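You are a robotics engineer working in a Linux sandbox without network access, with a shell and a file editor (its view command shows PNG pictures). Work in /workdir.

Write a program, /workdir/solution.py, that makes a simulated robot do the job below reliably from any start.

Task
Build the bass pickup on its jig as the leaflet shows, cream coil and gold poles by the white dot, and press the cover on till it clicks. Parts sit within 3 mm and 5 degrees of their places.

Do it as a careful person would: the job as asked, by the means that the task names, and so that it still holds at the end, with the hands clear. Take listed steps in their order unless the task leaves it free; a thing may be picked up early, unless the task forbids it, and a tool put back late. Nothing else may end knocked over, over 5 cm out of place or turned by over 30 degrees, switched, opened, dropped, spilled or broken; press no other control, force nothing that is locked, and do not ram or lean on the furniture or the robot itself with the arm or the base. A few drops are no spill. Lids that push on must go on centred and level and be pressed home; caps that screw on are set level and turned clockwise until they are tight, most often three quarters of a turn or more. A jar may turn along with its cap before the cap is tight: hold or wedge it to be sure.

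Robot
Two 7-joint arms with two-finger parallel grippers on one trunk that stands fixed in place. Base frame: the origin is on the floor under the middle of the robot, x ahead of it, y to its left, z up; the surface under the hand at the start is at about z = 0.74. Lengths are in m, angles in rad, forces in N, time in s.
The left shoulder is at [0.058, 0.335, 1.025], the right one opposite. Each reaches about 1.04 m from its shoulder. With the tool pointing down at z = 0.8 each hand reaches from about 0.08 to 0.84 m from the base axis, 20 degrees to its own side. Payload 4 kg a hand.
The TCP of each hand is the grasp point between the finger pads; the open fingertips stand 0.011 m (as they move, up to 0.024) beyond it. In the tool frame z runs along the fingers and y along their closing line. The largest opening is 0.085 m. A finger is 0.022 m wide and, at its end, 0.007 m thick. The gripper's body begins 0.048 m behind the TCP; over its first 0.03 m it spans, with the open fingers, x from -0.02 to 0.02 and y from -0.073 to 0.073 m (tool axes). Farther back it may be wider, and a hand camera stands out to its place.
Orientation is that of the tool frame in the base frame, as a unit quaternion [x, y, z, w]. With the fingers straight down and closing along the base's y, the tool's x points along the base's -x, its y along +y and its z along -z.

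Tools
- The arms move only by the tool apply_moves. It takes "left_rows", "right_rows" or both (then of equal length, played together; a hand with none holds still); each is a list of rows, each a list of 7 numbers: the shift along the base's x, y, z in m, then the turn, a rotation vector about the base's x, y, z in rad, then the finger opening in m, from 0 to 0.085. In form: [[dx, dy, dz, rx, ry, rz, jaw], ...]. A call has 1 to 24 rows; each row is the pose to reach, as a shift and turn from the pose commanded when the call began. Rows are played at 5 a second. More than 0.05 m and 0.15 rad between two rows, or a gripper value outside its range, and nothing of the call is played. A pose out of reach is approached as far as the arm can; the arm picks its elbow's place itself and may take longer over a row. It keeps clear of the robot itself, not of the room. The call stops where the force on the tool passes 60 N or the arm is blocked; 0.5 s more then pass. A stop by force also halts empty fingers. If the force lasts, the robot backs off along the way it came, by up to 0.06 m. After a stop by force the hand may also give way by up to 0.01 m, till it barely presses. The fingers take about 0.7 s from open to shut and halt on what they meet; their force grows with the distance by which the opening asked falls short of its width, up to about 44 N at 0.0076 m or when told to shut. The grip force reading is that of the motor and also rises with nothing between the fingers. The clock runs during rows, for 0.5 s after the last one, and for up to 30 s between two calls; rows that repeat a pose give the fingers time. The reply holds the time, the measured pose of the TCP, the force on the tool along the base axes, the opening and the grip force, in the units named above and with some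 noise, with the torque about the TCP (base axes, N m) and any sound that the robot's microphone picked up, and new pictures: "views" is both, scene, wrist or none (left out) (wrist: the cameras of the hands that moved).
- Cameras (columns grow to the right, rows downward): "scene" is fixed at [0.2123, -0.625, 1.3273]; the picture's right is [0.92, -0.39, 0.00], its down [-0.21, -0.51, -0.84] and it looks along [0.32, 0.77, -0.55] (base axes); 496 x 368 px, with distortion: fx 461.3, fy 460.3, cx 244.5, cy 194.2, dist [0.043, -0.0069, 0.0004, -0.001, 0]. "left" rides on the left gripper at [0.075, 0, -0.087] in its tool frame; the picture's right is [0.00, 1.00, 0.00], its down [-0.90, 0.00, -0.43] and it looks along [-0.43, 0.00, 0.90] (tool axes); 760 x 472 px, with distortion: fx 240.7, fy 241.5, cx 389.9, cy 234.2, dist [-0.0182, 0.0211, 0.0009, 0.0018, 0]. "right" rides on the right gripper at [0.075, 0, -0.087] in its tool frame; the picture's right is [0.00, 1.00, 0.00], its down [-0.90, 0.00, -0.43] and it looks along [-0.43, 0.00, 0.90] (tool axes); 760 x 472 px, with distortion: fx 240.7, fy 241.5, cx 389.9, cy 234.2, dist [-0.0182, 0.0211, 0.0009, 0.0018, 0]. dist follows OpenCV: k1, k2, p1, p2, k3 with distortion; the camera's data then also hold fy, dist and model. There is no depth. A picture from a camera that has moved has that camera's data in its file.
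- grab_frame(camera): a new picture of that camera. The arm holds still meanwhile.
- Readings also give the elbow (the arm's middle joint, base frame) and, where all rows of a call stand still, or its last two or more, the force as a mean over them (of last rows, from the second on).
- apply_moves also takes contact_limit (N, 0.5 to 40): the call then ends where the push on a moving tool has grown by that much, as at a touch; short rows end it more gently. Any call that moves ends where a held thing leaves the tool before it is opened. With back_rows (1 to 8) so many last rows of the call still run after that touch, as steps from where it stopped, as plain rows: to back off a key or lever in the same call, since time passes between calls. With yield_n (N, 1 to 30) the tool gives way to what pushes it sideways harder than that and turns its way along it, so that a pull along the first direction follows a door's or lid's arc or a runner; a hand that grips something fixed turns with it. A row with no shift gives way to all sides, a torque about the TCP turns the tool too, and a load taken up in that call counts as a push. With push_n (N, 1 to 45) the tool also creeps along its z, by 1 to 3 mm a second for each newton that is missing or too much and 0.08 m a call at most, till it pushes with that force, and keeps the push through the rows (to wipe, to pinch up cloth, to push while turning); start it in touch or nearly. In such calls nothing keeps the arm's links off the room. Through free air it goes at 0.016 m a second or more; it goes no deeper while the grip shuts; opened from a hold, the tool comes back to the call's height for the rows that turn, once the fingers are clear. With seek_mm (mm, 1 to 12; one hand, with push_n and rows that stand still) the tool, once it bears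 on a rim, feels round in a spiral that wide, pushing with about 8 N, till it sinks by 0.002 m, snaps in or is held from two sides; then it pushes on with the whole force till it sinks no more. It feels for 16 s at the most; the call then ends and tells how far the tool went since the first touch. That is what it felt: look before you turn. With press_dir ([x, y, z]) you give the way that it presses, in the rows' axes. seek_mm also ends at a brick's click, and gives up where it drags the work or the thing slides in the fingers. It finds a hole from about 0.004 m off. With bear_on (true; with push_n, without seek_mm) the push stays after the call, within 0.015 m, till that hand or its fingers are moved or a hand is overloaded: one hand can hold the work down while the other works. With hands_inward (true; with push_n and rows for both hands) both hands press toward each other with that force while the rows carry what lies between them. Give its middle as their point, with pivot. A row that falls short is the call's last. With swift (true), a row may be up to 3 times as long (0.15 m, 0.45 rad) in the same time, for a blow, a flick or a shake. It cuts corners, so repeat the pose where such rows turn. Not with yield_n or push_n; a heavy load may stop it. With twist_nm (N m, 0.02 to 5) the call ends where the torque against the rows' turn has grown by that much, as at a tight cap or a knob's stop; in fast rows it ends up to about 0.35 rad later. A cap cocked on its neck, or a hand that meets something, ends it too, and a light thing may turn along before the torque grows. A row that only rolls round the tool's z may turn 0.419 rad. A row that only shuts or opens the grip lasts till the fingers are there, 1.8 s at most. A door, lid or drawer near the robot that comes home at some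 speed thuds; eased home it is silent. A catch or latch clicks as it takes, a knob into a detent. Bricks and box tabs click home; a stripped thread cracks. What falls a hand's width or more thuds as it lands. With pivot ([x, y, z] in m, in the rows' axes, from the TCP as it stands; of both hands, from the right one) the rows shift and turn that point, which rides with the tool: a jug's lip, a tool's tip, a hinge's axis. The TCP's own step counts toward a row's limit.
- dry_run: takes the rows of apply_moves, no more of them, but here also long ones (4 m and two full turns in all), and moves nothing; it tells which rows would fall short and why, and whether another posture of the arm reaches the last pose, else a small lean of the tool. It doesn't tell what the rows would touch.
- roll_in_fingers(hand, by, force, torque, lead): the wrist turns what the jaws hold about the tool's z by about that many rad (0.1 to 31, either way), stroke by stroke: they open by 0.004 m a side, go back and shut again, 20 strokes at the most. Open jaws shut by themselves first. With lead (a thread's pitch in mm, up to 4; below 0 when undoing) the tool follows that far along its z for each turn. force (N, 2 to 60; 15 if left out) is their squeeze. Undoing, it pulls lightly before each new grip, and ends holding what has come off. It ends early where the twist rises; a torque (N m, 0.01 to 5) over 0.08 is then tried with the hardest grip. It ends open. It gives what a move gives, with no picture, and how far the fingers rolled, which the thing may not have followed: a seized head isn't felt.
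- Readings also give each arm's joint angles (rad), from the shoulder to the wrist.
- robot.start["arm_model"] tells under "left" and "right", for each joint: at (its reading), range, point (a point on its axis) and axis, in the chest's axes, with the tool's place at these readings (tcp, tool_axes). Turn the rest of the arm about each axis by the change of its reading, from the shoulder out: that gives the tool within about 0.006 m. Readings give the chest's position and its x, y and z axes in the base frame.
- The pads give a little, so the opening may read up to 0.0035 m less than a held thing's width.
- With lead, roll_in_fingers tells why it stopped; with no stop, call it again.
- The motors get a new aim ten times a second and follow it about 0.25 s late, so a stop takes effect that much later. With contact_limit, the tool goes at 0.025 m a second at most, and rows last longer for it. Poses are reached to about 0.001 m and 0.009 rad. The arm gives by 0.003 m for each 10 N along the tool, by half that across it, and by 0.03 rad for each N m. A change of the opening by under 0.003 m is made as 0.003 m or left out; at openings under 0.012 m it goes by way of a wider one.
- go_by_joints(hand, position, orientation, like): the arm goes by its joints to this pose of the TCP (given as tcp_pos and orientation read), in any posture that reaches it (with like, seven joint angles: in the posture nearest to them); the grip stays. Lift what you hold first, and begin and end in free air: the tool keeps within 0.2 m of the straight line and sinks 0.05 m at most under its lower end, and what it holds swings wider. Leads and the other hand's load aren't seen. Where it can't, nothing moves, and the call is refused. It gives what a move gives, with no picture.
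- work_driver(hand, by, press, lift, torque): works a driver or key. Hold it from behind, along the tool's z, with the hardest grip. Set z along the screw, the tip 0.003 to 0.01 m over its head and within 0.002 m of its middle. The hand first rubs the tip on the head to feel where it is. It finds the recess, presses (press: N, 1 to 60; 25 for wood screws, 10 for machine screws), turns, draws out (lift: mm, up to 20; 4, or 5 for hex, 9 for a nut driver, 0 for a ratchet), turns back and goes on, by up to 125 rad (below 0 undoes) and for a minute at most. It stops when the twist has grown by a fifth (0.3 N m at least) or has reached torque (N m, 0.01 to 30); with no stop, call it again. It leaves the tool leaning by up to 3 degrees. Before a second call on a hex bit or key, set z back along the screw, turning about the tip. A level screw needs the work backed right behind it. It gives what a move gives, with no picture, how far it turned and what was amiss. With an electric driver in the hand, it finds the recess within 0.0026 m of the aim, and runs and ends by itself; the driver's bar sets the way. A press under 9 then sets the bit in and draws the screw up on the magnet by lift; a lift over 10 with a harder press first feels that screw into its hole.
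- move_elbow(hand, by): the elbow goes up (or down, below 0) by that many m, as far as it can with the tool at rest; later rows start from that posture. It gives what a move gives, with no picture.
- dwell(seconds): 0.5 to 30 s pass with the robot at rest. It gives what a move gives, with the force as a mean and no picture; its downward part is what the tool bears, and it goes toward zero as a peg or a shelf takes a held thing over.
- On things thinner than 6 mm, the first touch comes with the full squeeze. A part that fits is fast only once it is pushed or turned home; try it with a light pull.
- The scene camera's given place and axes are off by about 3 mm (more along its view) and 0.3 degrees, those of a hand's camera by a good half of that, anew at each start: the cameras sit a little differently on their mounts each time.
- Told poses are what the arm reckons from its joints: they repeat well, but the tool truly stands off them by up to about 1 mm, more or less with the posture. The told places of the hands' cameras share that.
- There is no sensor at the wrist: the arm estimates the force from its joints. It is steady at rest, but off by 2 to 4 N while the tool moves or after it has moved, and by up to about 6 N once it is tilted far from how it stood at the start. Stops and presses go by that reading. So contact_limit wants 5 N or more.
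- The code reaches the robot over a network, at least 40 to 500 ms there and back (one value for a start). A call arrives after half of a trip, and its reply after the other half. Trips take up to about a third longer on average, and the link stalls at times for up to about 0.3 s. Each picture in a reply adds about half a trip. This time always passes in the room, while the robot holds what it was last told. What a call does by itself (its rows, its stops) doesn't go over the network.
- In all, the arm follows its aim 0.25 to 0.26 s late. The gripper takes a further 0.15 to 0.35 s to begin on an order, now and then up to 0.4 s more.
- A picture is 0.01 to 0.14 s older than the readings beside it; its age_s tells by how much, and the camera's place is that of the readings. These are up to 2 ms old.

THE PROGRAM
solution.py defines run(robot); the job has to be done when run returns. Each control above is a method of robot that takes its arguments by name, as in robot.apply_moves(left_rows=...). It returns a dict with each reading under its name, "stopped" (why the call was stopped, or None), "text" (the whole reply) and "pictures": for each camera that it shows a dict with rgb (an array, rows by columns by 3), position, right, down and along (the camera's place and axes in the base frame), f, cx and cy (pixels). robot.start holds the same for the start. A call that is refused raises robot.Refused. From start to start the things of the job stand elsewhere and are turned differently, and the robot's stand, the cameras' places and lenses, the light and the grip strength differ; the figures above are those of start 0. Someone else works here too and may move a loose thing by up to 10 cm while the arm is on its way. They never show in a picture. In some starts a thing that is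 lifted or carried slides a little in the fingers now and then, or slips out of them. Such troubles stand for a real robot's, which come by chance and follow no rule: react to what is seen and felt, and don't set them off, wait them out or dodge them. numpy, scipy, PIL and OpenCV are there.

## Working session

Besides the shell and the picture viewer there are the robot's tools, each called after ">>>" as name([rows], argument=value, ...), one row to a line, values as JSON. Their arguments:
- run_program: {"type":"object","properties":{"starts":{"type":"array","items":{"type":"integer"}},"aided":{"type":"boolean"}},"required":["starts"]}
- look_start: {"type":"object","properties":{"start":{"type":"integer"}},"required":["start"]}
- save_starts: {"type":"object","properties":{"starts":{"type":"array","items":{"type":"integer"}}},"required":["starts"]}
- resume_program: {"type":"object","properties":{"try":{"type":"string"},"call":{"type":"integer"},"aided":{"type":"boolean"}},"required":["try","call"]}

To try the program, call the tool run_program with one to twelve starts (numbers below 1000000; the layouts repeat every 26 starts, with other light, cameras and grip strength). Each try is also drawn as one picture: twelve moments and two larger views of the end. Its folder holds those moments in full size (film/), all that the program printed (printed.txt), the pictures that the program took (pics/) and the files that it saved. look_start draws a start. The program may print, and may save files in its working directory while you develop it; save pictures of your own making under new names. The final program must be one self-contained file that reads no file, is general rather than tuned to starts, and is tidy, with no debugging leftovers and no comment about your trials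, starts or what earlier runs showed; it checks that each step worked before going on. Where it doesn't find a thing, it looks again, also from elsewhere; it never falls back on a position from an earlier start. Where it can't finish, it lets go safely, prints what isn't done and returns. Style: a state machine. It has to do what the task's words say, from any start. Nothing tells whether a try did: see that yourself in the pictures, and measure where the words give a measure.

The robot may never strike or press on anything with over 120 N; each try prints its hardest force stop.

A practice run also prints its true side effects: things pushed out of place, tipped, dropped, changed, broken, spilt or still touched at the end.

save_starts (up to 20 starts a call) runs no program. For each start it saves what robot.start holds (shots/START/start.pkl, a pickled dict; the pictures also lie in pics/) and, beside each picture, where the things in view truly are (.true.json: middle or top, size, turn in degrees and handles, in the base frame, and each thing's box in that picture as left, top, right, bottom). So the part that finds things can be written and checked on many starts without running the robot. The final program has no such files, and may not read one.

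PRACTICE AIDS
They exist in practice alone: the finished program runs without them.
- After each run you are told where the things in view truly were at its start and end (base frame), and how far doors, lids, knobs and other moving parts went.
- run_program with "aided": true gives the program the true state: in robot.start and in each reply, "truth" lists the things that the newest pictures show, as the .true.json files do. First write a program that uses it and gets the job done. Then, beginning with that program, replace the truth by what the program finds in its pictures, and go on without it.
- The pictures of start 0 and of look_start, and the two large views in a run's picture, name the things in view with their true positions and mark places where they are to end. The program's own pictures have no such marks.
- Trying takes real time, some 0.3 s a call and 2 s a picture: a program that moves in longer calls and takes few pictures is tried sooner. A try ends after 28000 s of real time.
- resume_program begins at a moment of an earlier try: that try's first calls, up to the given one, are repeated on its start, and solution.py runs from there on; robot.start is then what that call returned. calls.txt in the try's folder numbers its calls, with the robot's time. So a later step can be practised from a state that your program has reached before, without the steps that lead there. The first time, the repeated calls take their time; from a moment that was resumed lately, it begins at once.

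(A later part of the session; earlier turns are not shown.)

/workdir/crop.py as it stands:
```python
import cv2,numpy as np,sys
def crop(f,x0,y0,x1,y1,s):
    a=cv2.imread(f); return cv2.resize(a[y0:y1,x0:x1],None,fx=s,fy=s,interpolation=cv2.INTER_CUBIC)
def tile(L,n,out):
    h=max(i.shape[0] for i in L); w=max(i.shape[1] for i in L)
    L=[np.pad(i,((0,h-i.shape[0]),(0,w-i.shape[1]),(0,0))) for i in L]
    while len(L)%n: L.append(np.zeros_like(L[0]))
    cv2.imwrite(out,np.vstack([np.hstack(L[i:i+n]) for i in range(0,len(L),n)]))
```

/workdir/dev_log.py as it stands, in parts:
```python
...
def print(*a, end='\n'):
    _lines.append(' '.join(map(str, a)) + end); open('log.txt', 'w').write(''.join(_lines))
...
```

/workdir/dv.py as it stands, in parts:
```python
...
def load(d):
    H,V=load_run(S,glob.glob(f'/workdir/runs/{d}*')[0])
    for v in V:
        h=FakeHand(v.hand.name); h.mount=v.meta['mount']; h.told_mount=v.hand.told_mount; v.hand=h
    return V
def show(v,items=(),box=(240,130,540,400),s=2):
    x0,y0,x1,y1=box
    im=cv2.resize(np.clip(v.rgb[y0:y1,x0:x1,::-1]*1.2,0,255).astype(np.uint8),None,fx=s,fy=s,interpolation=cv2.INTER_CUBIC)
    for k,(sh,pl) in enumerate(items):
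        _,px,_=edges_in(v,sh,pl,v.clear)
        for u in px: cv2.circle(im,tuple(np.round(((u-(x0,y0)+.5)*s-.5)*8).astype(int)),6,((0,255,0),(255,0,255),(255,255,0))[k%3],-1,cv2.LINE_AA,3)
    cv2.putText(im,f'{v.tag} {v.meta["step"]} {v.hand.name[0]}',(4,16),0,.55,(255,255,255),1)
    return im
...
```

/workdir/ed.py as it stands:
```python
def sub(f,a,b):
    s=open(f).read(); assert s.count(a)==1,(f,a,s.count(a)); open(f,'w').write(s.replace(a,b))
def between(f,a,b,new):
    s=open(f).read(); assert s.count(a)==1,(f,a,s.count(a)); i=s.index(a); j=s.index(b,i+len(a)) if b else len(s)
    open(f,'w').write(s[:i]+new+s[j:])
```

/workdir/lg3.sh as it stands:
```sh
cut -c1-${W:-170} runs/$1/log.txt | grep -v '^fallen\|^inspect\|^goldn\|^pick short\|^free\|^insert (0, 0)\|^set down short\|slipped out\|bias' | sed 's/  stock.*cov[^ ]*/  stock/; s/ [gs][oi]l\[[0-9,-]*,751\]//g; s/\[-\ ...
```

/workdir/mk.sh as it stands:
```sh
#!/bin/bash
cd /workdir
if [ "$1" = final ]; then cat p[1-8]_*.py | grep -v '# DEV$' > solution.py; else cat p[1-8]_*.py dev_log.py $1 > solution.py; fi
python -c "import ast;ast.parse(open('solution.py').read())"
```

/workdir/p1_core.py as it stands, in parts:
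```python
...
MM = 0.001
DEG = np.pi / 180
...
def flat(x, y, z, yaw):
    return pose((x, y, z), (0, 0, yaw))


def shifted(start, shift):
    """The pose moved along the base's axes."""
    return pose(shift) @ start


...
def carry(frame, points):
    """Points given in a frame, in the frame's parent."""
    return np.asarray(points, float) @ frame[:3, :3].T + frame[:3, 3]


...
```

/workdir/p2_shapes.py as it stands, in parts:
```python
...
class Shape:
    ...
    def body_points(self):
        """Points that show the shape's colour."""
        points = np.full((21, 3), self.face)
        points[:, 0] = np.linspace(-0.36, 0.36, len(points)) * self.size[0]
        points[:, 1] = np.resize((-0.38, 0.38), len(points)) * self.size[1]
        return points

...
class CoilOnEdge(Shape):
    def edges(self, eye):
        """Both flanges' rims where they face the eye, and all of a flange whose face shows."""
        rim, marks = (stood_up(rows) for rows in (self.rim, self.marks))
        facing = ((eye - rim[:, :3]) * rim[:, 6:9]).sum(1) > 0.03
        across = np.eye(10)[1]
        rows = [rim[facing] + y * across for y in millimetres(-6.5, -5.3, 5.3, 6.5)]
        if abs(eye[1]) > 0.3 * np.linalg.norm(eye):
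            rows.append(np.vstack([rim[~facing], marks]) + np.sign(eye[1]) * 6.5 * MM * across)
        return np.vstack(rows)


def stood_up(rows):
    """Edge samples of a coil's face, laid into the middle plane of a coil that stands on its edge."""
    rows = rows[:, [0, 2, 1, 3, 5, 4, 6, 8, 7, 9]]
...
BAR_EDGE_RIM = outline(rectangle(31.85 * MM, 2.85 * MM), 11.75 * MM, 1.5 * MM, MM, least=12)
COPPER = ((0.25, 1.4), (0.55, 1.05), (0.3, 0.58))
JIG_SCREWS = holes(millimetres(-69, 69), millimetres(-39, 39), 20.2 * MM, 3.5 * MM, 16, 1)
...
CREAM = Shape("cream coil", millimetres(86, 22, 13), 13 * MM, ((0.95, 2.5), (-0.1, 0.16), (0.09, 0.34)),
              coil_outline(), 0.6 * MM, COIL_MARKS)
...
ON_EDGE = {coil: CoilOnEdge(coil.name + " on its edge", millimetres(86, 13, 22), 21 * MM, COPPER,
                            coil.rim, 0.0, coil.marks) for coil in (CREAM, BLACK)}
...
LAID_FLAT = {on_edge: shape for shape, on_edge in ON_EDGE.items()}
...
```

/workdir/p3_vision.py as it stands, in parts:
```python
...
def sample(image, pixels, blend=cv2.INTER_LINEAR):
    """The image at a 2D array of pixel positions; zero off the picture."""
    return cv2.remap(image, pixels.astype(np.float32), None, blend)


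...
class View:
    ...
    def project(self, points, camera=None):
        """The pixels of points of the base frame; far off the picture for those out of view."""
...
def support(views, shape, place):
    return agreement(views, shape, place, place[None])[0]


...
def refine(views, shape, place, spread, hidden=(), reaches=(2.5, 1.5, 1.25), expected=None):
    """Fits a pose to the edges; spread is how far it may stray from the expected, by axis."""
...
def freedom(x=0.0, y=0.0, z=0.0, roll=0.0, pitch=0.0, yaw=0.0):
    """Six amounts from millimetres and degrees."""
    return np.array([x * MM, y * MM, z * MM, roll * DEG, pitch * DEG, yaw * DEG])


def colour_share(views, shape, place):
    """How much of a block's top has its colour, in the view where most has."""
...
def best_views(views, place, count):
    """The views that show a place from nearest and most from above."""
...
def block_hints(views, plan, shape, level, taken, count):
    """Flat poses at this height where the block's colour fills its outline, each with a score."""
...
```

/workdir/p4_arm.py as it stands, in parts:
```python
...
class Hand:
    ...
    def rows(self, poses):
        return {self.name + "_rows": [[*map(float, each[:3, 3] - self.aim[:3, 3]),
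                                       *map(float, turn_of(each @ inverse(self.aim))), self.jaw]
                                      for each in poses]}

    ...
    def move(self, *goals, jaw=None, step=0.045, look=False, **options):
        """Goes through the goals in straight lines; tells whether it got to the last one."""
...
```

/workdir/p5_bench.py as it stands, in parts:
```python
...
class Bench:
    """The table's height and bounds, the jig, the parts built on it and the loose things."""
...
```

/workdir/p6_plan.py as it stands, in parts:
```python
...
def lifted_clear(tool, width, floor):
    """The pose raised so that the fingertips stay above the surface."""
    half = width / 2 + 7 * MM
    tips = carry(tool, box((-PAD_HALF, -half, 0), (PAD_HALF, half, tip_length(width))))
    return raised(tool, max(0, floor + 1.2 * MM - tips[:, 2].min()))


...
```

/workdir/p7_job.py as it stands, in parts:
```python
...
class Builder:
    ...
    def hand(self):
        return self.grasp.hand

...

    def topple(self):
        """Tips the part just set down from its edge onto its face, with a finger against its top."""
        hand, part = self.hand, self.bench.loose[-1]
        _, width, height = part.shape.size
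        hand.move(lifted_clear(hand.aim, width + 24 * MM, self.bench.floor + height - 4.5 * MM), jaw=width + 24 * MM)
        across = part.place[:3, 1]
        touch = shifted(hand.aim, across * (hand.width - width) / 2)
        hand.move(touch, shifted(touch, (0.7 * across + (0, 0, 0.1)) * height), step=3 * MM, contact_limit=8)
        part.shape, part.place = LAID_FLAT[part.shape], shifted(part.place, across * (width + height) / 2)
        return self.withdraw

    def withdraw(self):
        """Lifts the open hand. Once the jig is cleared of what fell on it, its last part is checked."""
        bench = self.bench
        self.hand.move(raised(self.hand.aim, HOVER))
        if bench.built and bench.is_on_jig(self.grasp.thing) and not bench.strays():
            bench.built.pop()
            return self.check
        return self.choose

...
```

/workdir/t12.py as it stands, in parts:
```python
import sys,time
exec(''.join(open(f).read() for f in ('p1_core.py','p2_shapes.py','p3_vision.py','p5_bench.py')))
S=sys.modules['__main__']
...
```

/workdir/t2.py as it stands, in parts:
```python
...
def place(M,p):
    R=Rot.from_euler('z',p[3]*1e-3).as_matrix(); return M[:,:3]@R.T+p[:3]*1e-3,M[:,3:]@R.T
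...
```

```bash
cd /workdir; for d in $(ls -d runs/* | tail -3); do echo $d; bash lg3.sh ${d#runs/} | grep -v "pole.*fits True\|^bright" | cut -c1-170 | head -50; done
```

```text
runs/026_start1014
block ferrite bar [405.  70. 744.] 0.96 0.0
  stock bas[431,239,749] cre[608,268,747] bla[713,117,747] fer[405,70,744] gol[398,-53,752] gol[493,6,752] gol[527,172,752] gol[687,-16
== [0] v20 t=66.1 base plate [431. 239. 749.] left twist 175 lean [ 0. -0.] open 59 fits True cost 0.4 
seated [-0.6  0.1  1. ] [-0.6 -0.1  0.2] 0.87
== [1] v24 t=102.3 ferrite bar [405.  70. 744.] left twist 130 lean  open 26 fits True cost 0.3 
inject drop at (1, 0, 0, 55, 26)
seated [-1.2 -1.2  0. ] [-0.3  1.3  0.4] 0.0
ferrite bar: is not on its seat
  stock cre[608,268,747] bla[713,117,747] fer[580,32,768] gol[493,6,752] gol[399,-53,752] gol[527,172,752] gol[686,-168,752] sil[464,68
== [1] v43 t=149.3 ferrite bar [580.  32. 768.] left twist 127 lean [-3. -0.] open 26 fits False cost 16.4 [389.  28. 768.]
ferrite bar: the fingers did not get it
seated [-0.   0.1 -0.2] [0.1 0.1 0.7] 0.0
ferrite bar: is not on its seat
  stock cre[608,268,747] bla[714,117,747] fer[575,32,767] gol[493,6,752] gol[398,-53,752] gol[527,172,752] gol[687,-168,752] sil[465,68
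== [1] v62 t=214.7 ferrite bar [575.  32. 767.] left twist 121 lean  open 0 fits False cost 15.8 [587.  32. 794.]
ferrite bar: has to be slid into the open
   ! drag left False []
== [1] v63 t=249.4 ferrite bar [586.  31. 767.] right twist 124 lean  open 19 fits False cost 20.8 [389.  28. 766.]
seated [-0.3  0.   1. ] [-0.5 -0.4  0.7] 0.9
== [1] v66 t=278.2 ferrite bar [389.  28. 744.] left twist 148 lean  open 26 fits True cost 0.4 
ferrite bar: not where it was
block ferrite bar [409.  84. 744.] 0.91 0.0
  stock cre[608,268,747] bla[713,117,747] fer[409,84,744] gol[398,-53,752] gol[493,6,752] gol[686,-168,752] gol[527,172,752] sil[470,-2
== [1] v79 t=302.2 ferrite bar [409.  84. 744.] left twist 139 lean  open 26 fits True cost 0.3 
seated [-0.1 -0.4  0.3] [ 0.6 -1.2  0.2] 0.89
== [2] v83 t=335.6 cream coil [608. 268. 747.] left twist 184 lean  open 36 fits True cost 0.6 
inject drop at (2, -14.5, 2, 0, 11)
seated [-1.3 -0.1 20.1] [0.  1.2 0.2] 0.0
cream coil: is not on its seat
block cream coil on its edge [519.  37. 752.] 0.89 0.0
  stock bla[713,117,747] cre[519,37,752] gol[398,-53,752] gol[493,6,752] gol[527,172,752] gol[687,-168,752] sil[465,68,752] sil[470,-20
== [2] v102 t=382.6 cream coil on its edge [519.  37. 752.] right twist 131 lean [1. 8.] open 20 fits False cost 21.7 [381.  23. 784.]
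== [2] v103 t=419.7 cream coil [361.  33. 747.] left twist 150 lean  open 36 fits True cost 0.3 
cream coil: not where it was
  stock bla[713,117,747] gol[398,-53,752] gol[493,6,752] gol[527,171,752] gol[687,-168,752] sil[470,-202,752] sil[520,-202,752] sil[464
cream coil: not in sight
  stock bla[713,116,747] gol[493,6,752] gol[398,-53,752] gol[527,172,752] gol[687,-168,752] sil[645,78,752] sil[520,-202,752] sil[464,6
cream coil: not in sight
  stock bla[713,117,747] cre[366,35,750] gol[493,6,752] gol[527,172,752] gol[398,-53,752] gol[687,-167,752] sil[464,68,752] sil[645,78,
== [2] v140 t=512.3 cream coil on its edge [366.  35. 750.] left twist 139 lean  open 27 fits False cost 9.1 [372.  75. 773.]
== [2] v141 t=565.6 cream coil [355.  79. 747.] left twist 116 lean  open 36 fits True cost 0.2 
cream coil: not where it was
  stock bla[713,117,747] gol[493,5,752] gol[398,-53,752] gol[527,171,752] gol[687,-168,752] sil[470,-202,752] sil[520,-202,752] sil[464
cream coil: not in sight
  stock bla[713,117,747] cre[356,79,751] gol[493,5,752] gol[398,-53,752] gol[527,172,752] gol[687,-168,752] sil[645,78,752] sil[464,68,
== [2] v166 t=612.2 cream coil on its edge [356.  79. 751.] left twist 115 lean  open 27 fits False cost 9.0 [379. 113. 773.]
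== [2] v167 t=662.3 cream coil [362. 113. 747.] left twist 127 lean  open 36 fits True cost 0.3 
cream coil: not where it was
  stock bla[713,116,747] gol[398,-53,752] gol[493,6,752] gol[687,-168,752] gol[527,171,752] sil[470,-202,752] sil[464,68,752] sil[520,-
cream coil: not in sight
runs/026_start1016
block ferrite bar [690. 120. 743.] 0.78 0.0
  stock bas[432,-4,749] cre[474,253,747] fer[690,120,743] bla[579,205,747] gol[750,11
== [0] v20 t=68.6 base plate [432.  -4. 749.] left twist 112 lean  open 59 fits True cost 0.4 
seated [-0.2 -0.3  0.8] [-0.7  0.3  0.1] 0.85
== [1] v24 t=114.0 ferrite bar [690. 120. 743.] left twist 208 lean [ 0. -0.] open 26 fits True cost 0.9 
inject drop at (1, -75, 0, 55, 10)
seated [ 0.4 -0.   0.3] [ 0.   9.1 -1.6] 0.0
ferrite bar: is not on its seat
block ferrite bar on its edge [518. -15. 746.] 0.8 0.0
  stock cre[475,253,747] bla[580,206,746] fer[518,-15,746] sil[595,1
== [1] v43 t=168.3 ferrite bar on its edge [518. -15. 746.] right twist 216 lean  open 78 fits False cost 11.0 [448.  -8. 760.]
== [1] v44 t=218.7 ferrite bar on its edge [448.  -7. 746.] left twist 56 lean  open 20 fits False cost 9.3 [438. -46. 766.]
== [1] v45 t=246.4 ferrite bar [447. -49. 743.] right twist 141 lean  open 26 fits True cost 0.4 
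seated [0.2 0.3 0.7] [ 0.9 -0.1  0.1] 0.98
== [2] v49 t=273.1 cream coil [475. 253. 747.] left twist 117 lean  open 36 fits True cost 0.3 
inject drop at (2, -90, 0, 55, 10)
seated [-1.4 -0.2 20.9] [-1.   4.   0.6] 0.0
cream coil: is not on its seat
  stock bla[579,205,747] sil[727,-
cream coil: not in sight
  stock bla[580,206,747] sil[561,1
cream coil: not in sight
  stock bla[580,206,747] sil[596,1
cream coil: not in sight
  stock bla[580,206,747] sil[595,1
cream coil: not in sight
  stock bla[579,205,747] cre[491,-18,749] sil[561,1
== [2] v116 t=494.3 cream coil on its edge [491. -18. 749.] right twist 132 lean  open 27 fits False cost 9.2 [448.  -8. 772.]
== [2] v117 t=551.8 cream coil [432. -12. 747.] right twist 116 lean [ 0. -0.] open 36 fits True cost 0.3 
cream coil: not where it was
  stock bla[579,205,747] sil[562,
cream coil: not in sight
  stock bla[579,206,747] cre[431,-11,751] sil[454,1
== [2] v142 t=608.0 cream coil on its edge [431. -11. 751.] right twist 115 lean  open 27 fits False cost 9.1 [449. -48. 772.]
== [2] v143 t=658.7 cream coil [432. -47. 747.] right twist 127 lean [ 0. -0.] open 36 fits True cost 0.3 
cream coil: not where it was
  stock bla[580,206,747] cre[433,-47,751] sil[455,
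== [2] v156 t=676.2 cream coil on its edge [433. -47. 751.] right twist 127 lean  open 27 fits False cost 9.1 [426.  28. 772.]
== [2] v157 t=720.1 cream coil [410.  24. 747.] right twist 121 lean [ 0. -0.] open 36 fits True cost 0.3 
cream coil: not where it was
  stock bla[579,205,747] sil[727,-
cream coil: not in sight
  stock bla[580,205,747] sil[595,1
cream coil: not in sight
  stock bla[580,205,747] cre[407,24,752]/25 sil[454
== [2] v194 t=804.9 cream coil on its edge [407.  24. 752.] left twist 133 lean [-24.  -8.] open 27 fits False cost 10.4 [391. -38. 772.]
== [2] v195 t=859.8 cream coil [377. -22. 747.] left twist 123 lean  open 36 fits True cost 0.4 
cream coil: not where it was
  stock bla[580,206,747] sil[595,
cream coil: not in sight
runs/026_start1019
block ferrite bar [756.  88. 744.] 0.8 0.0
  stock bas[510,124,749] cre[620,154,747] bla[711,237,747] fer[756,88,744] gol[558,15,752] gol[692,-169,752] gol[780,-11,752] gol[581,
== [0] v20 t=67.3 base plate [510. 124. 749.] right twist 124 lean  open 59 fits True cost 0.6 
base plate: not where it was
block ferrite bar [756.  88. 744.] 0.66 0.0
block ferrite bar on its edge [ 641. -269.  747.] 0.53 0.0
block ferrite bar on its edge [ 584. -269.  747.] 0.61 0.0
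  stock bas[522,210,749] cre[619,155,747] bla[710,238,747] fer[756,88,744] gol[557,15,752] gol[691,-169,752] gol[580,-139,752] gol[780
== [0] v33 t=94.1 base plate [522. 210. 749.] left twist 110 lean [ 0. -0.] open 59 fits True cost 1.7 
   ! align left False ['stopped in row 5 (left hand): the held thing left the tool; the commanded pose is now the measured one']
block ferrite bar [755.  89. 744.] 0.86 0.0
  stock bas[522,208,749] cre[620,154,747] bla[711,238,747] fer[755,89,744] gol[558,15,752] gol[692,-169,752] gol[780,-11,752] gol[580,
== [0] v49 t=159.7 base plate [522. 208. 749.] left twist 111 lean  open 59 fits True cost 1.7 
seated [ 0.3 -0.2 -0.7] [-1.3  0.2  0.2] 0.86
== [1] v53 t=196.4 ferrite bar [755.  89. 744.] left twist 167 lean [ 7. -4.] open 78 fits False cost 12.3 [458. -28. 761.]
== [1] v54 t=216.7 ferrite bar [458. -30. 744.] right twist 38 lean [ 0. -0.] open 26 fits True cost 0.7 
inject drop at (1, 34, 0, 55, 22)
seated [ 0.7 -0.9 -0.5] [-0.1  4.  -0.1] 0.0
ferrite bar: is not on its seat
block ferrite bar on its edge [ 652. -268.  747.] 0.51 0.0
  stock cre[620,154,747] bla[711,238,747] fer[675,-63,764] gol[558,15,752] gol[691,-169,752] gol[780,-11,752] gol[580,-139,752] sil[66
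== [1] v73 t=272.7 ferrite bar [675. -63. 764.] right twist 203 lean  open 78 fits False cost 12.2 [457. -23. 760.]
seated [-0.3 -0.2  0.9] [-0.7 -0.3  0.2] 0.86
== [1] v76 t=329.2 ferrite bar [459. -31. 744.] right twist 202 lean  open 26 fits True cost 0.6 
seated [ 0.  -0.1  0.3] [ 0.9  0.1 -0. ] 1.0
== [2] v80 t=352.9 cream coil [620. 154. 747.] left twist 134 lean [ 0. -0.] open 36 fits True cost 1.2 
inject drop at (2, -11.3, 6, 0, 17)
seated [-0.6 -0.1  0.4] [ 0.1  2.3 -0.6] 0.31
cream coil: is not on its seat
  stock bla[711,238,747] cre[627,-55,774] gol[557,14,752] gol[780,-10,752] gol[581,-138,752] gol[692,-169,752] sil[540,-22,752] sil[66
== [2] v99 t=406.0 cream coil [627. -55. 774.] right twist 120 lean  open 36 fits False cost 9.3 [447. -22. 769.]
seated [ 0.2 -0.2  0.5] [ 1.   0.5 -0.7] 1.01
== [2] v102 t=446.5 cream coil [448. -22. 747.] right twist 114 lean [ 0. -0.] open 36 fits True cost 0.4 
seated [-0.4 -0.1  0.2] [-0.3  0.   0. ] 0.97
== [3] v106 t=469.9 black coil [711. 238. 747.] left twist 167 lean [ 0. -0.] open 36 fits True cost 3.6 
   ! pick left False ['left hand out of reach, approached as far as the arm can: row 13 (row 13: joint 4 at its end (1 is at the shoulder); short by 0.01 m and 0.035 rad)
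inject drop at (3, 36, 0, 50, 24)
seated [-0.3 -1.3  0.9] [-0.3  1.1  0.3] 0.24
black coil: is not on its seat
  stock bla[678,-65,765] gol[557,14,752] gol[581,-139,752] gol[781,-10,752] gol[692,-169,752] sil[663,-169,752] sil[540,-22,752] sil[4
== [3] v125 t=525.6 black coil [678. -65. 765.] right twist 113 lean  open 36 fits False cost 14.6 [447. -22. 775.]
seated [-0.5 -0.1 -0.2] [-0.2  0.3 -0.2] 0.98
== [3] v128 t=565.4 black coil [447. -22. 747.] right twist 114 lean [ 0. -0.] open 36 fits True cost 0.4 
seated [0.  0.5 0.6] [ 0.9 -0.   0.1] 0.91
== [6] v140 t=637.2 gold pole [781. -10. 752.] right twist 174 lean [14.  8.] open 24 fits False cost 11.7 [485. -42. 773.]
== [12] v165 t=795.3 cover [ 749. -132.  751.] right twist 100 lean  open 64 fits True cost 3.4 
seated [ 0.1 -0.4  1.6] [ 0.   0.3 -0.3] 0.89
press 15 0.8073499999999999 []
   ! press right True ['heard: snap']
press 25 0.80665 ['snap']
```

```bash
cd /workdir
cat > t30.py <<'E'
from dv import *
ims=[]
def at(v,p,items,s=2.5):
    u=v.project(p).astype(int); x0=int(np.clip(u[0]-60,0,640)); y0=int(np.clip(u[1]-60,0,352)); return show(v,items,(x0,y0,x0+120,y0+120),s)
E=ON_EDGE[CREAM]; b=Bench()
for d,rs in (('026_start1016',((50,68),(68,80),(118,130))),('026_start1014',((104,116),(116,128),(142,154)))):
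  V=load(d); last={w.hand.name:w.hand for w in V}
  for v in V: v.hand=last[v.hand.name]
  b.floor=V[40].meta['floor']
  for s,e in rs:
    W=V[s:e]
    t=[x for v in W for x in v.meta['truth'] or [] if x['name']=='cream coil'][-1]
    tr=flat(*t['centre'][:2],b.floor,t['yaw']*DEG if 'yaw' in t else t['turn']*DEG)
    near=best_views(W,tr,3); p=refine(near,E,tr,freedom(1,1,yaw=1)); print(np.round(np.array(t['centre'])*1e3),[V.index(v) for v in near],[round(support([v],E,p),2) for v in near],[round(colour_share([v],E,p),2) for v in near],
      [(i,round(s,2)) for i,(s,h) in enumerate(block_hints(W,b.coarse,E,b.floor,[],40)) if np.linalg.norm(h[:2,3]-tr[:2,3])<.012],
      [np.round(np.median(sample(v.tones,v.project(carry(p,E.body_points()))[None])[0],0).astype(float),2).tolist() for v in near])
    for v in near: ims.append(at(v,tr[:3,3],[(E,p)]))
tile(ims,6,'v/a.png')
E
python - <<'E'
import pickle
V=pickle.load(open('runs/026_start1016/views.pkl','rb')); print([x for x in V[60]['truth'] if 'cream' in x['name']])
import numpy as np
np.set_printoptions(suppress=True,linewidth=200,precision=1)
for m in pickle.load(open('runs/026_start1016/moves.pkl','rb')):
    if m['tag']=='topple': print(m['step'],(m['goal']-m['before'])[:3,3]*1e3,m['tool'][:3,3]*1e3,m['width'],m['force'],m['stopped'])
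E
```

```text
[{'name': 'cream coil', 'centre': [0.492, -0.018, 0.751], 'size': [0.086, 0.022, 0.013], 'yaw': 84.0, 'tilt': 90, 'foot_top_z': [0.74, 0.762]}]
1 [0.  0.  9.1] [437.9 -45.8 772.4] 0.0299 [ 1.3 -1.2  0.7] None
1 [19.7 -5.3  1.2] [457.6 -51.4 773.2] 0.0299 [ 1.1 -0.3  0.2] None
1 [ 0.  0. 40.] [457.9 -51.4 814. ] 0.0299 [ 1.5 -0.1  0.4] None
2 [ 0.   0.  12.5] [448.3  -8.  781. ] 0.0377 [ 0.5 -0.3 -0.4] None
2 [-26.8  -7.2   2.2] [420.9 -15.1 784.3] 0.0377 [-0.2 -0.7  0.8] None
2 [ 0.  0. 40.] [421.  -15.2 824.1] 0.0377 [-0.4  0.2 -0.1] None
2 [ 0.   0.  12.5] [449.5 -47.5 781.4] 0.0377 [ 0.5 -0.3 -0.1] None
2 [-27.7  -0.1   2.2] [421.5 -47.3 784.6] 0.0377 [0.1 0.6 0.3] None
2 [ 0.  0. 40.] [421.2 -48.1 823.5] 0.0377 [-0.1 -0.4 -0.6] None
2 [ 0.   0.  12.5] [426.6  27.8 781.8] 0.0377 [ 0.1 -0.7 -0.7] None
2 [-26.8  -7.3   2.2] [399.4  20.5 784.6] 0.0377 [ 1.4 -0.2  0.4] None
2 [ 0.  0. 40.] [399.7  20.1 823.8] 0.0377 [-0.1  0.3 -0.7] None
2 [ 0.   0.  12.5] [390.9 -37.4 782.3] 0.0368 [ 0.5 -1.7 -0.3] None
2 [-26.4   7.    2.2] [365.1 -30.3 784.7] 0.0368 [ 1.1 -1.2  1.7] None
2 [ 0.  0. 40.] [364.9 -30.5 824.6] 0.0368 [ 0.9 -0.5 -1.4] None
2 [ 0.   0.  12.5] [414.8  64.8 781.6] 0.0377 [ 1.3 -1.4  0.1] None
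2 [-27.7   0.1   2.2] [387.1  64.6 784.5] 0.0377 [ 2.  -0.5  4. ] None
2 [ 0.  0. 40.] [387.2  64.8 824. ] 0.0377 [ 2.6 -0.6  0.3] None
```

```bash
cd /workdir; python t30.py | sed 's/np.float64//g; s/np.float32//g'
```

```text
[492. -18. 751.] [51, 53, 55] [(0.9), (0.91), (0.69)] [0.0, 0.0, 0.0] [(0, (0.35))] [[1.11, 0.23, 0.23], [1.1, 0.21, 0.23], [1.17, 0.23, 0.23]]
[492. -18. 751.] [71, 76, 77] [(0.85), (0.82), (0.87)] [0.0, 0.0, 0.0] [(0, (0.48))] [[1.08, 0.22, 0.22], [0.85, 0.35, 0.29], [1.14, 0.21, 0.22]]
[433. -10. 751.] [119, 128] [(0.8), (0.84)] [0.0, 0.0] [(0, (0.44))] [[1.11, 0.24, 0.22], [0.91, 0.22, 0.23]]
[368.  36. 751.] [114, 105] [(0.83), (0.88)] [0.0, 0.0] [(0, (0.42))] [[1.02, 0.25, 0.23], [1.19, 0.22, 0.22]]
[368.  36. 751.] [117, 126] [(0.76), (0.85)] [0.0, 0.0] [(0, (0.54))] [[1.07, 0.26, 0.23], [0.92, 0.23, 0.25]]
[357.  79. 751.] [152, 143] [(0.86), (0.87)] [0.0, 0.0] [(0, (0.31))] [[1.16, 0.19, 0.23], [1.13, 0.23, 0.23]]
```

View /workdir/v/a.png

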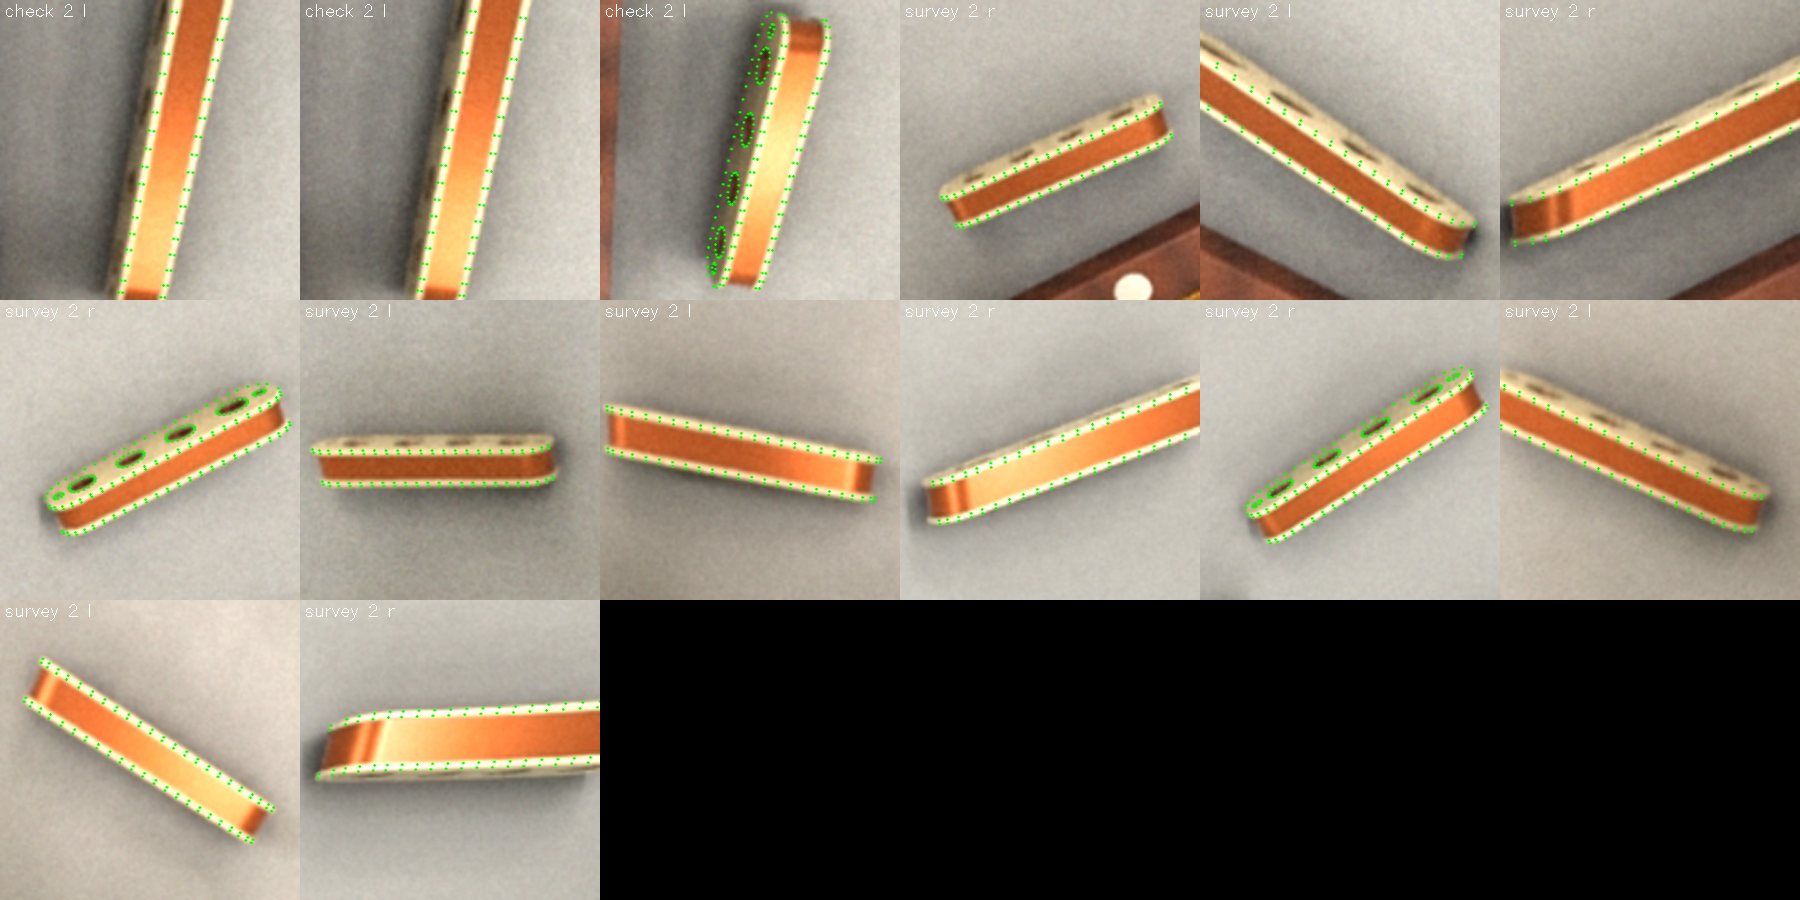

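```bash
cd /workdir; python - <<'E'
from ed import *
f='p2_shapes.py'
sub(f,'''            rows.append(np.vstack([rim[~facing], marks]) + np.sign(eye[1]) * 6.5 * MM * across)
        return np.vstack(rows)
''','''            rows.append(np.vstack([rim[~facing], marks]) + np.sign(eye[1]) * 6.5 * MM * across)
        return np.vstack(rows)

    def body_points(self):
        return super().body_points() * (1, 0.4, 1)
''')
sub(f,"COPPER = ((0.25, 1.4), (0.55, 1.05), (0.3, 0.58))","COPPER = ((0.25, 1.8), (0.47, 1.05), (0.3, 0.58))")
sub(f,"if abs(eye[1]) > 0.3 * np.linalg.norm(eye):","if abs(eye[1]) > 0.25 * np.linalg.norm(eye):")
f='p7_job.py'
between(f,'    def topple(self):','    def withdraw(','''    def topple(self):
        """Tips the part just set down from its edge onto its face: a finger strokes up its side."""
        hand, part = self.hand, self.bench.loose[-1]
        _, width, height = part.shape.size
        opening, across = width + 24 * MM, part.place[:3, 1]
        hand.move(lifted_clear(hand.aim, opening, self.bench.floor + 0.55 * height - MM), jaw=opening)
        touch = shifted(hand.aim, across * (hand.width - width) / 2)
        arc = [shifted(touch, (run * across + (0, 0, rise)) * height)
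               for run, rise in ((0, 0), (0.3, 0.3), (0.6, 0.42), (0.85, 0.42))]
        hand.move(*arc, step=3 * MM, contact_limit=8)
        part.shape, part.place = LAID_FLAT[part.shape], shifted(part.place, across * (width + height) / 2)
        return self.withdraw

''')
E
python t30.py | sed 's/np.float64//g; s/np.float32//g'; ./mk.sh inj_edge.py
```

```text
[492. -18. 751.] [51, 53, 55] [(0.9), (0.91), (0.69)] [(0.76), (0.75), (0.44)] [(0, (0.4))] [[0.83, 0.72, 0.41], [0.83, 0.72, 0.41], [1.03, 0.44, 0.38]]
[492. -18. 751.] [71, 76, 77] [(0.67), (0.69), (0.9)] [(1.0), (1.0), (1.0)] [(0, (0.52))] [[0.59, 0.79, 0.43], [0.58, 0.79, 0.42], [0.64, 0.8, 0.43]]
[433. -10. 751.] [119, 128] [(0.8), (0.84)] [(1.0), (1.0)] [(0, (0.49))] [[0.72, 0.76, 0.42], [0.47, 0.83, 0.47]]
[368.  36. 751.] [114, 105] [(0.83), (0.88)] [(1.0), (0.71)] [(0, (0.48))] [[0.58, 0.8, 0.41], [0.94, 0.68, 0.4]]
[368.  36. 751.] [117, 126] [(0.76), (0.67)] [(1.0), (1.0)] [(0, (0.58))] [[0.72, 0.78, 0.42], [0.54, 0.81, 0.44]]
[357.  79. 751.] [152, 143] [(0.86), (0.87)] [(0.62), (0.86)] [(0, (0.37))] [[0.89, 0.61, 0.4], [0.77, 0.78, 0.41]]
```

>>> run_program(starts=[1014,1016], aided=true)

```text
start 1014: the program ran to its end; ended at 770 s after 284 calls; force stops 0; side effects: none; picture: runs/027_start1014/film.png
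truly, at the start (base frame, m): brass base plate middle [0.43, 0.239, 0.749], turned 160.0 degrees; ferrite bar middle [0.404, 0.07, 0.743], turned 92.0 degrees; cream coil middle [0.607, 0.268, 0.746], turned 177.0 degrees; black coil middle [0.713, 0.117, 0.746], turned 52.0 degrees; gold pole piece middle [0.686, -0.168, 0.751], turned -69.0 degrees; gold pole piece middle [0.398, -0.053, 0.751], turned 13.0 degrees; gold pole piece middle [0.526, 0.172, 0.751], turned -147.0 degrees; gold pole piece middle [0.492, 0.006, 0.751], turned -131.0 degrees; silver pole piece middle [0.645, 0.078, 0.751], turned -160.0 degrees; silver pole piece middle [0.52, -0.202, 0.751], turned -104.0 degrees; silver pole piece middle [0.47, -0.202, 0.751], turned 155.0 degrees; silver pole piece middle [0.464, 0.068, 0.751], turned 156.0 degrees; pickup cover middle [0.71, -0.058, 0.751], turned 178.0 degrees; pole holder middle [0.573, -0.13, 0.747], turned 0.0 degrees
truly, at the end (base frame, m): brass base plate middle [0.587, 0.035, 0.769], turned 90.0 degrees; cream coil middle [0.576, 0.035, 0.774], turned 90.0 degrees; black coil middle [0.599, 0.035, 0.774], turned 90.0 degrees; gold pole piece middle [0.576, 0.044, 0.773], turned -38.0 degrees; gold pole piece middle [0.576, 0.006, 0.773], turned 0.0 degrees; gold pole piece middle [0.576, 0.025, 0.773], turned -168.0 degrees; gold pole piece middle [0.576, 0.063, 0.773], turned 108.0 degrees; silver pole piece middle [0.643, 0.114, 0.745], turned 1.0 degrees; silver pole piece middle [0.52, -0.202, 0.751], turned -104.0 degrees; silver pole piece middle [0.47, -0.202, 0.751], turned 155.0 degrees; silver pole piece middle [0.464, 0.068, 0.751], turned 156.0 degrees; pickup cover middle [0.71, -0.058, 0.751], turned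 178.0 degrees; switch tip middle [0.521, -0.5, 0.806], turned -90.0 degrees; knurled nut middle [0.521, -0.5, 0.791], turned -90.0 degrees; black knob middle [0.528, -0.549, 0.805], turned -90.0 degrees; knurled nut middle [0.528, -0.549, 0.791], turned -90.0 degrees
Stopped (it found no way there; nothing moved). Not done: silver pole, silver pole, silver | MB 757 | setbacks: 12

start 1016: the program ran to its end; ended at 1237 s after 483 calls; force stops 0; side effects: none; picture: runs/027_start1016/film.png
truly, at the start (base frame, m): brass base plate middle [0.431, -0.004, 0.749], turned -111.0 degrees; ferrite bar middle [0.691, 0.12, 0.743], turned -171.0 degrees; cream coil middle [0.475, 0.253, 0.746], turned 105.0 degrees; black coil middle [0.58, 0.206, 0.746], turned 46.0 degrees; gold pole piece middle [0.342, -0.216, 0.751], turned -17.0 degrees; gold pole piece middle [0.744, 0.079, 0.751], turned 14.0 degrees; gold pole piece middle [0.75, 0.115, 0.751], turned 45.0 degrees; gold pole piece middle [0.506, 0.081, 0.751], turned 54.0 degrees; silver pole piece middle [0.455, 0.166, 0.751], turned 97.0 degrees; silver pole piece middle [0.596, 0.108, 0.751], turned -35.0 degrees; silver pole piece middle [0.562, 0.139, 0.751], turned -156.0 degrees; silver pole piece middle [0.727, -0.183, 0.751], turned -2.0 degrees; pickup cover middle [0.713, -0.044, 0.751], turned -137.0 degrees; pole holder middle [0.573, -0.18, 0.747], turned 0.0 degrees; switch tip middle [0.521, -0.55, 0.806], turned -90.0 degrees; knurled nut middle [0.521, -0.55, 0.791], turned -90.0 degrees
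truly, at the end (base frame, m): brass base plate middle [0.588, -0.015, 0.769], turned -90.0 degrees; cream coil middle [0.577, -0.015, 0.774], turned 90.0 degrees; black coil middle [0.599, -0.015, 0.774], turned 90.0 degrees; gold pole piece middle [0.577, -0.043, 0.773], turned -5.0 degrees; gold pole piece middle [0.577, 0.014, 0.773], turned -31.0 degrees; gold pole piece middle [0.577, -0.005, 0.773], turned 15.0 degrees; gold pole piece middle [0.577, -0.024, 0.773], turned 41.0 degrees; silver pole piece middle [0.599, -0.043, 0.773], turned 67.0 degrees; silver pole piece middle [0.599, -0.005, 0.773], turned -42.0 degrees; silver pole piece middle [0.599, -0.024, 0.773], turned -157.0 degrees; pickup cover middle [0.588, -0.015, 0.773], turned -90.0 degrees; switch tip middle [0.521, -0.55, 0.806], turned -90.0 degrees; knurled nut middle [0.521, -0.55, 0.791], turned -90.0 degrees; black knob middle [0.528, -0.599, 0.805], turned -90.0 degrees; knurled nut middle [0.528, -0.599, 0.791], turned -90.0 degrees; new panel middle [0.529, -0.605, 0.784], turned -82.0 degrees
The pickup is built and its cover has clicked home. | MB 587 | setbacks: 16
```

```bash
cd /workdir; cat > last.sh <<'E'
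#!/bin/bash
# compact logs of the newest run call
cd /workdir; n=$(ls runs | tail -1 | cut -c1-3)
for d in runs/${n}_*; do echo "## $d"; bash lg3.sh ${d#runs/} | grep -v "fits True\|^bright\|^seated.* \(0.[6-9][0-9]*\|1.[0-9]*\)$\|^block\|^press\|heard: snap\|^The pickup" | sed 's/^  stock.*/  stock/' | cut -c1-${W:-150} | head -${1:-40}; done
E
chmod +x last.sh; ./last.sh
```

```text
## runs/027_start1014
  stock
inject drop at (1, 0, 0, 55, 26)
seated [-0.9  0.   6. ] [-0.2  0.3 -0.4] 0.0
ferrite bar: is not on its seat
  stock
ferrite bar: cannot be got at
  stock
ferrite bar: cannot be got at
  stock
== [1] v67 t=231.6 ferrite bar [575.  35. 769.] left twist 119 lean [-6.  0.] open 26 fits False cost 13.5 [389.  29. 767.]
ferrite bar: the fingers did not get it
seated [-0.2 -0.1  0. ] [-0.3 -0.9  0.8] 0.0
ferrite bar: is not on its seat
  stock
== [1] v86 t=302.9 ferrite bar [574.  34. 767.] left twist 120 lean  open 0 fits False cost 15.8 [586.  34. 794.]
ferrite bar: has to be slid into the open
   ! drag left False []
== [1] v87 t=339.6 ferrite bar [585.  32. 767.] left twist 120 lean  open 19 fits False cost 20.7 [390.  29. 766.]
inject drop at (2, -14.5, 2, 0, 11)
seated [-0.7 -0.2 19.7] [ 0.8 -0.5 -0.1] 0.0
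cream coil: is not on its seat
  stock
inject drop at (3, 14, 2.8, 0, 11)
seated [-1.3 -0.9 -0.3] [ 0.2  8.3 -0.4] 0.0
black coil: is not on its seat
  stock
black coil: not where it was
  stock
== [3] v149 t=561.5 black coil [746.  44. 747.] left twist 125 lean [  5. -15.] open 36 fits False cost 11.4 [377.  44. 771.]
== [7] v166 t=714.8 gold pole [474.   5. 745.] right twist 59 lean [35. -1.] open 24 fits False cost 9.2 [430.  -4. 765.]
Stopped (it found no way there; nothing moved). Not done: silver pole, silver pole, silver pole, silver pole, cover, pressing the cover home
## runs/027_start1016
  stock
   ! align left False ['stopped in row 6 (left hand): the held thing left the tool; the commanded pose is now the measured one']
  stock
inject drop at (1, -75, 0, 55, 10)
seated [-0.1  0.4  2.4] [0.  8.2 0.1] 0.0
ferrite bar: is not on its seat
  stock
inject drop at (2, -90, 0, 55, 10)
seated [ 1.5  0.8 20.4] [0.1 0.7 0.2] 0.0
cream coil: is not on its seat
  stock
== [2] v82 t=320.8 cream coil on its edge [494. -20. 751.] left twist 118 lean  open 27 fits False cost 9.2 [448.  -8. 772.]
cream coil: not where it was
  stock
== [2] v96 t=375.7 cream coil on its edge [436.  -4. 751.] left twist 117 lean  open 27 fits False cost 9.1 [448. -42. 772.]
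cream coil: not where it was
  stock
== [2] v110 t=435.4 cream coil on its edge [435. -38. 751.] left twist 119 lean  open 27 fits False cost 9.1 [421.  35. 772.]
cream coil: not where it was
  stock
== [2] v124 t=487.5 cream coil on its edge [411.  38. 751.] left twist 115 lean  open 27 fits False cost 9.1 [395. -20. 772.]
cream coil: not where it was
  stock
== [2] v138 t=548.7 cream coil on its edge [385. -15. 751.] left twist 122 lean  open 27 fits False cost 9.1 [449. -74. 772.]
cream coil: not where it was
  stock
== [2] v152 t=618.7 cream coil on its edge [436. -68. 751.] right twist 141 lean  open 27 fits False cost 9.1 [394. -53. 772.]
cream coil: not where it was
  stock
cream coil: cannot be got at
  stock
== [2] v178 t=705.6 cream coil on its edge [382. -57. 751.] right twist 115 lean  open 27 fits False cost 9.0 [367.  23. 772.]
cream coil: not where it was
  stock
== [2] v192 t=763.1 cream coil on its edge [352.  18. 751.] right twist 123 lean  open 27 fits False cost 9.1 [399. -92. 772.]
   ! set_down right False ['stopped in row 6 (right hand): the held thing left the tool; the commanded pose is now the measured one']
  stock
inject drop at (3, 11.3, -5, 0, 20)
seated [-1.  -0.6 19.9] [0.6 0.1 0.1] 0.0
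black coil: is not on its seat
```

```bash
cd /workdir; tail -12 runs/027_start1014/log.txt | cut -c1-260; python - <<'E'
import pickle
import numpy as np
np.set_printoptions(suppress=True,linewidth=200,precision=2)
M=pickle.load(open('runs/027_start1014/moves.pkl','rb'))
for m in M[-22:]: print(m['step'],m['tag'],m['hand'],(m['tool'][:3,3]*1e3).round(),m['tool'][:3,2].round(2),np.array(m['joints']),m['stopped'])
for r in ('027_start1014','027_start1016','026_start1019'):
  M=pickle.load(open(f'runs/{r}/moves.pkl','rb'))
  J=np.array([m['joints'] for m in M]); print(J.min(0),J.max(0))
E
```

```text
inspect [-0.3  0.2  0. ] 0.75
goldness 0.98
pick short -0.4 width 0.0092
set down short 0.1
== [7] v167 t=738.7 gold pole [436.  17. 752.] left twist 115 lean [0. 0.] open 24 fits True cost 0.3 
inspect [ 0.7  0.5 -0. ] 0.83
goldness 0.98
pick short 0.6 width 0.0092
insert (0, 0) 11.4 [-0.4  0.4]
bright 0.68 seated [-0.1  0.1  1. ] [ 0. -0.  0.] 0.72
== [8] v171 t=765.1 silver pole [ 470. -202.  752.] right twist 123 lean [ 0. -0.] open 24 fits True cost 0.3 
Stopped (it found no way there; nothing moved). Not done: silver pole, silver pole, silver pole, silver pole, cover, pressing the cover home
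7 inspect right [461.   5. 807.] [ 0.58 -0.02 -0.82] [ 0.7   0.76 -0.42  1.98  1.55  0.79  0.77] None
7 pick right [461.   6. 798.] [ 0.58 -0.02 -0.82] [ 0.71  0.79 -0.41  1.98  1.57  0.79  0.74] None
7 pick right [461.   5. 767.] [ 0.58 -0.02 -0.82] [ 0.73  0.85 -0.39  1.99  1.67  0.79  0.63] None
7 pick right [461.   5. 767.] [ 0.58 -0.02 -0.82] [ 0.73  0.85 -0.39  1.99  1.67  0.79  0.63] None
7 set_down right [431.  -3. 804.] [ 0.21  0.79 -0.58] [-0.5   1.45 -1.22  2.26  2.58  0.48 -1.09] None
7 set_down right [429.  -3. 786.] [ 0.21  0.79 -0.58] [-0.51  1.5  -1.21  2.26  2.62  0.5  -1.07] None
7 set_down right [430.  -4. 765.] [ 0.21  0.79 -0.58] [-0.51  1.57 -1.18  2.24  2.65  0.51 -1.04] stopped in row 14 (right hand): the force on the tool changed by as much as was asked; the commanded pose now lies on the row's line, as far along as the tool got
7 set_down right [430.  -4. 765.] [ 0.21  0.79 -0.58] [-0.51  1.57 -1.18  2.24  2.65  0.51 -1.04] None
7 set_down right [430.  -4. 805.] [ 0.21  0.79 -0.58] [-0.51  1.45 -1.24  2.27  2.55  0.49 -1.06] None
7 inspect right [ 360. -450.  960.] [ 0. -0. -1.] [ 0.08  0.14  0.52  2.02  3.06 -0.99 -0.73] None
7 inspect left [436.  16. 814.] [-0.01 -0.01 -1.  ] [ 0.64  0.7  -0.08  1.67  0.07  0.78  1.08] None
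7 pick left [437.  18. 804.] [-0.   -0.01 -1.  ] [ 0.63  0.72 -0.08  1.68  0.07  0.75  1.08] None
7 pick left [437.  18. 774.] [-0.01 -0.01 -1.  ] [ 0.63  0.77 -0.08  1.69  0.08  0.68  1.08] None
7 pick left [437.  18. 774.] [-0.01 -0.01 -1.  ] [ 0.63  0.77 -0.08  1.69  0.08  0.68  1.08] None
7 align left [576.  64. 822.] [ 0.   -0.01 -1.  ] [ 0.46  0.85 -0.02  1.3   0.01  0.99  1.09] None
7 insert left [577.  63. 818.] [ 0.   -0.01 -1.  ] [ 0.46  0.86 -0.02  1.3   0.01  0.98  1.09] None
7 insert left [576.  64. 807.] [ 0.   -0.01 -1.  ] [ 0.46  0.87 -0.02  1.31  0.01  0.96  1.09] None
7 insert left [576.  64. 807.] [ 0.   -0.01 -1.  ] [ 0.46  0.87 -0.02  1.31  0.01  0.96  1.09] None
7 check left [576.  64. 835.] [ 0.   -0.01 -1.  ] [ 0.46  0.83 -0.03  1.29  0.01  1.02  1.09] None
7 check left [643.  70. 836.] [-0.01 -0.   -1.  ] [ 0.4   0.97 -0.03  0.98  0.02  1.2   1.14] None
7 check left [533. 110. 836.] [-0.01 -0.01 -1.  ] [ 0.42  0.72 -0.02  1.52  0.01  0.9   1.13] None
8 inspect left [360. 450. 961.] [-0. -0. -1.] [-0.4   0.14 -0.01  2.    0.    1.    2.3 ] None
[-1.15  0.14 -1.24  0.62 -0.46 -0.99 -1.09] [1.57 1.57 1.02 2.27 3.06 1.45 2.7 ]
[-1.41  0.14 -2.04  0.31 -0.02  0.29 -1.55] [1.42 1.45 0.38 2.31 1.97 1.8  2.62]
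[-1.05  0.12 -0.88  0.04 -0.53 -0.41 -0.46] [1.41 1.37 1.14 2.05 0.79 1.73 2.91]
```

```bash
cd /workdir
tail -3 runs/027_start1014/calls.txt; cat > solution.py <<'E'
import numpy as np
from scipy.spatial.transform import Rotation as R
def run(robot):
    s=robot.start; print(s.keys()); print(s['right_joint angles'],s['right_tcp_pos'])
    p=np.array(s['right_tcp_pos']); r=R.from_quat(s['right_orientation'])
    w=p+[0,0,.3095]; out=(w-[.058,-.335,1.025])[:2]; out/=np.linalg.norm(out)
    for lean in (0,.3,.6,.9):
        q=R.from_rotvec([lean*out[1],-lean*out[0],0])*r
        try:
            a=robot.go_by_joints(hand='right',position=(w+.3095*q.apply([0,0,1])).tolist(),orientation=q.as_quat().tolist(),like=[-0.2, 0.5, -0.5, 1.5, 0.25, 1.2, 2.0])
            print(lean,a['right_joint angles'],a['right_tcp_pos']); break
        except robot.Refused as e: print(lean,e)
E
```

```text
281 763.5 s apply_moves
282 765.1 s apply_moves
283 769.3 s apply_moves
```

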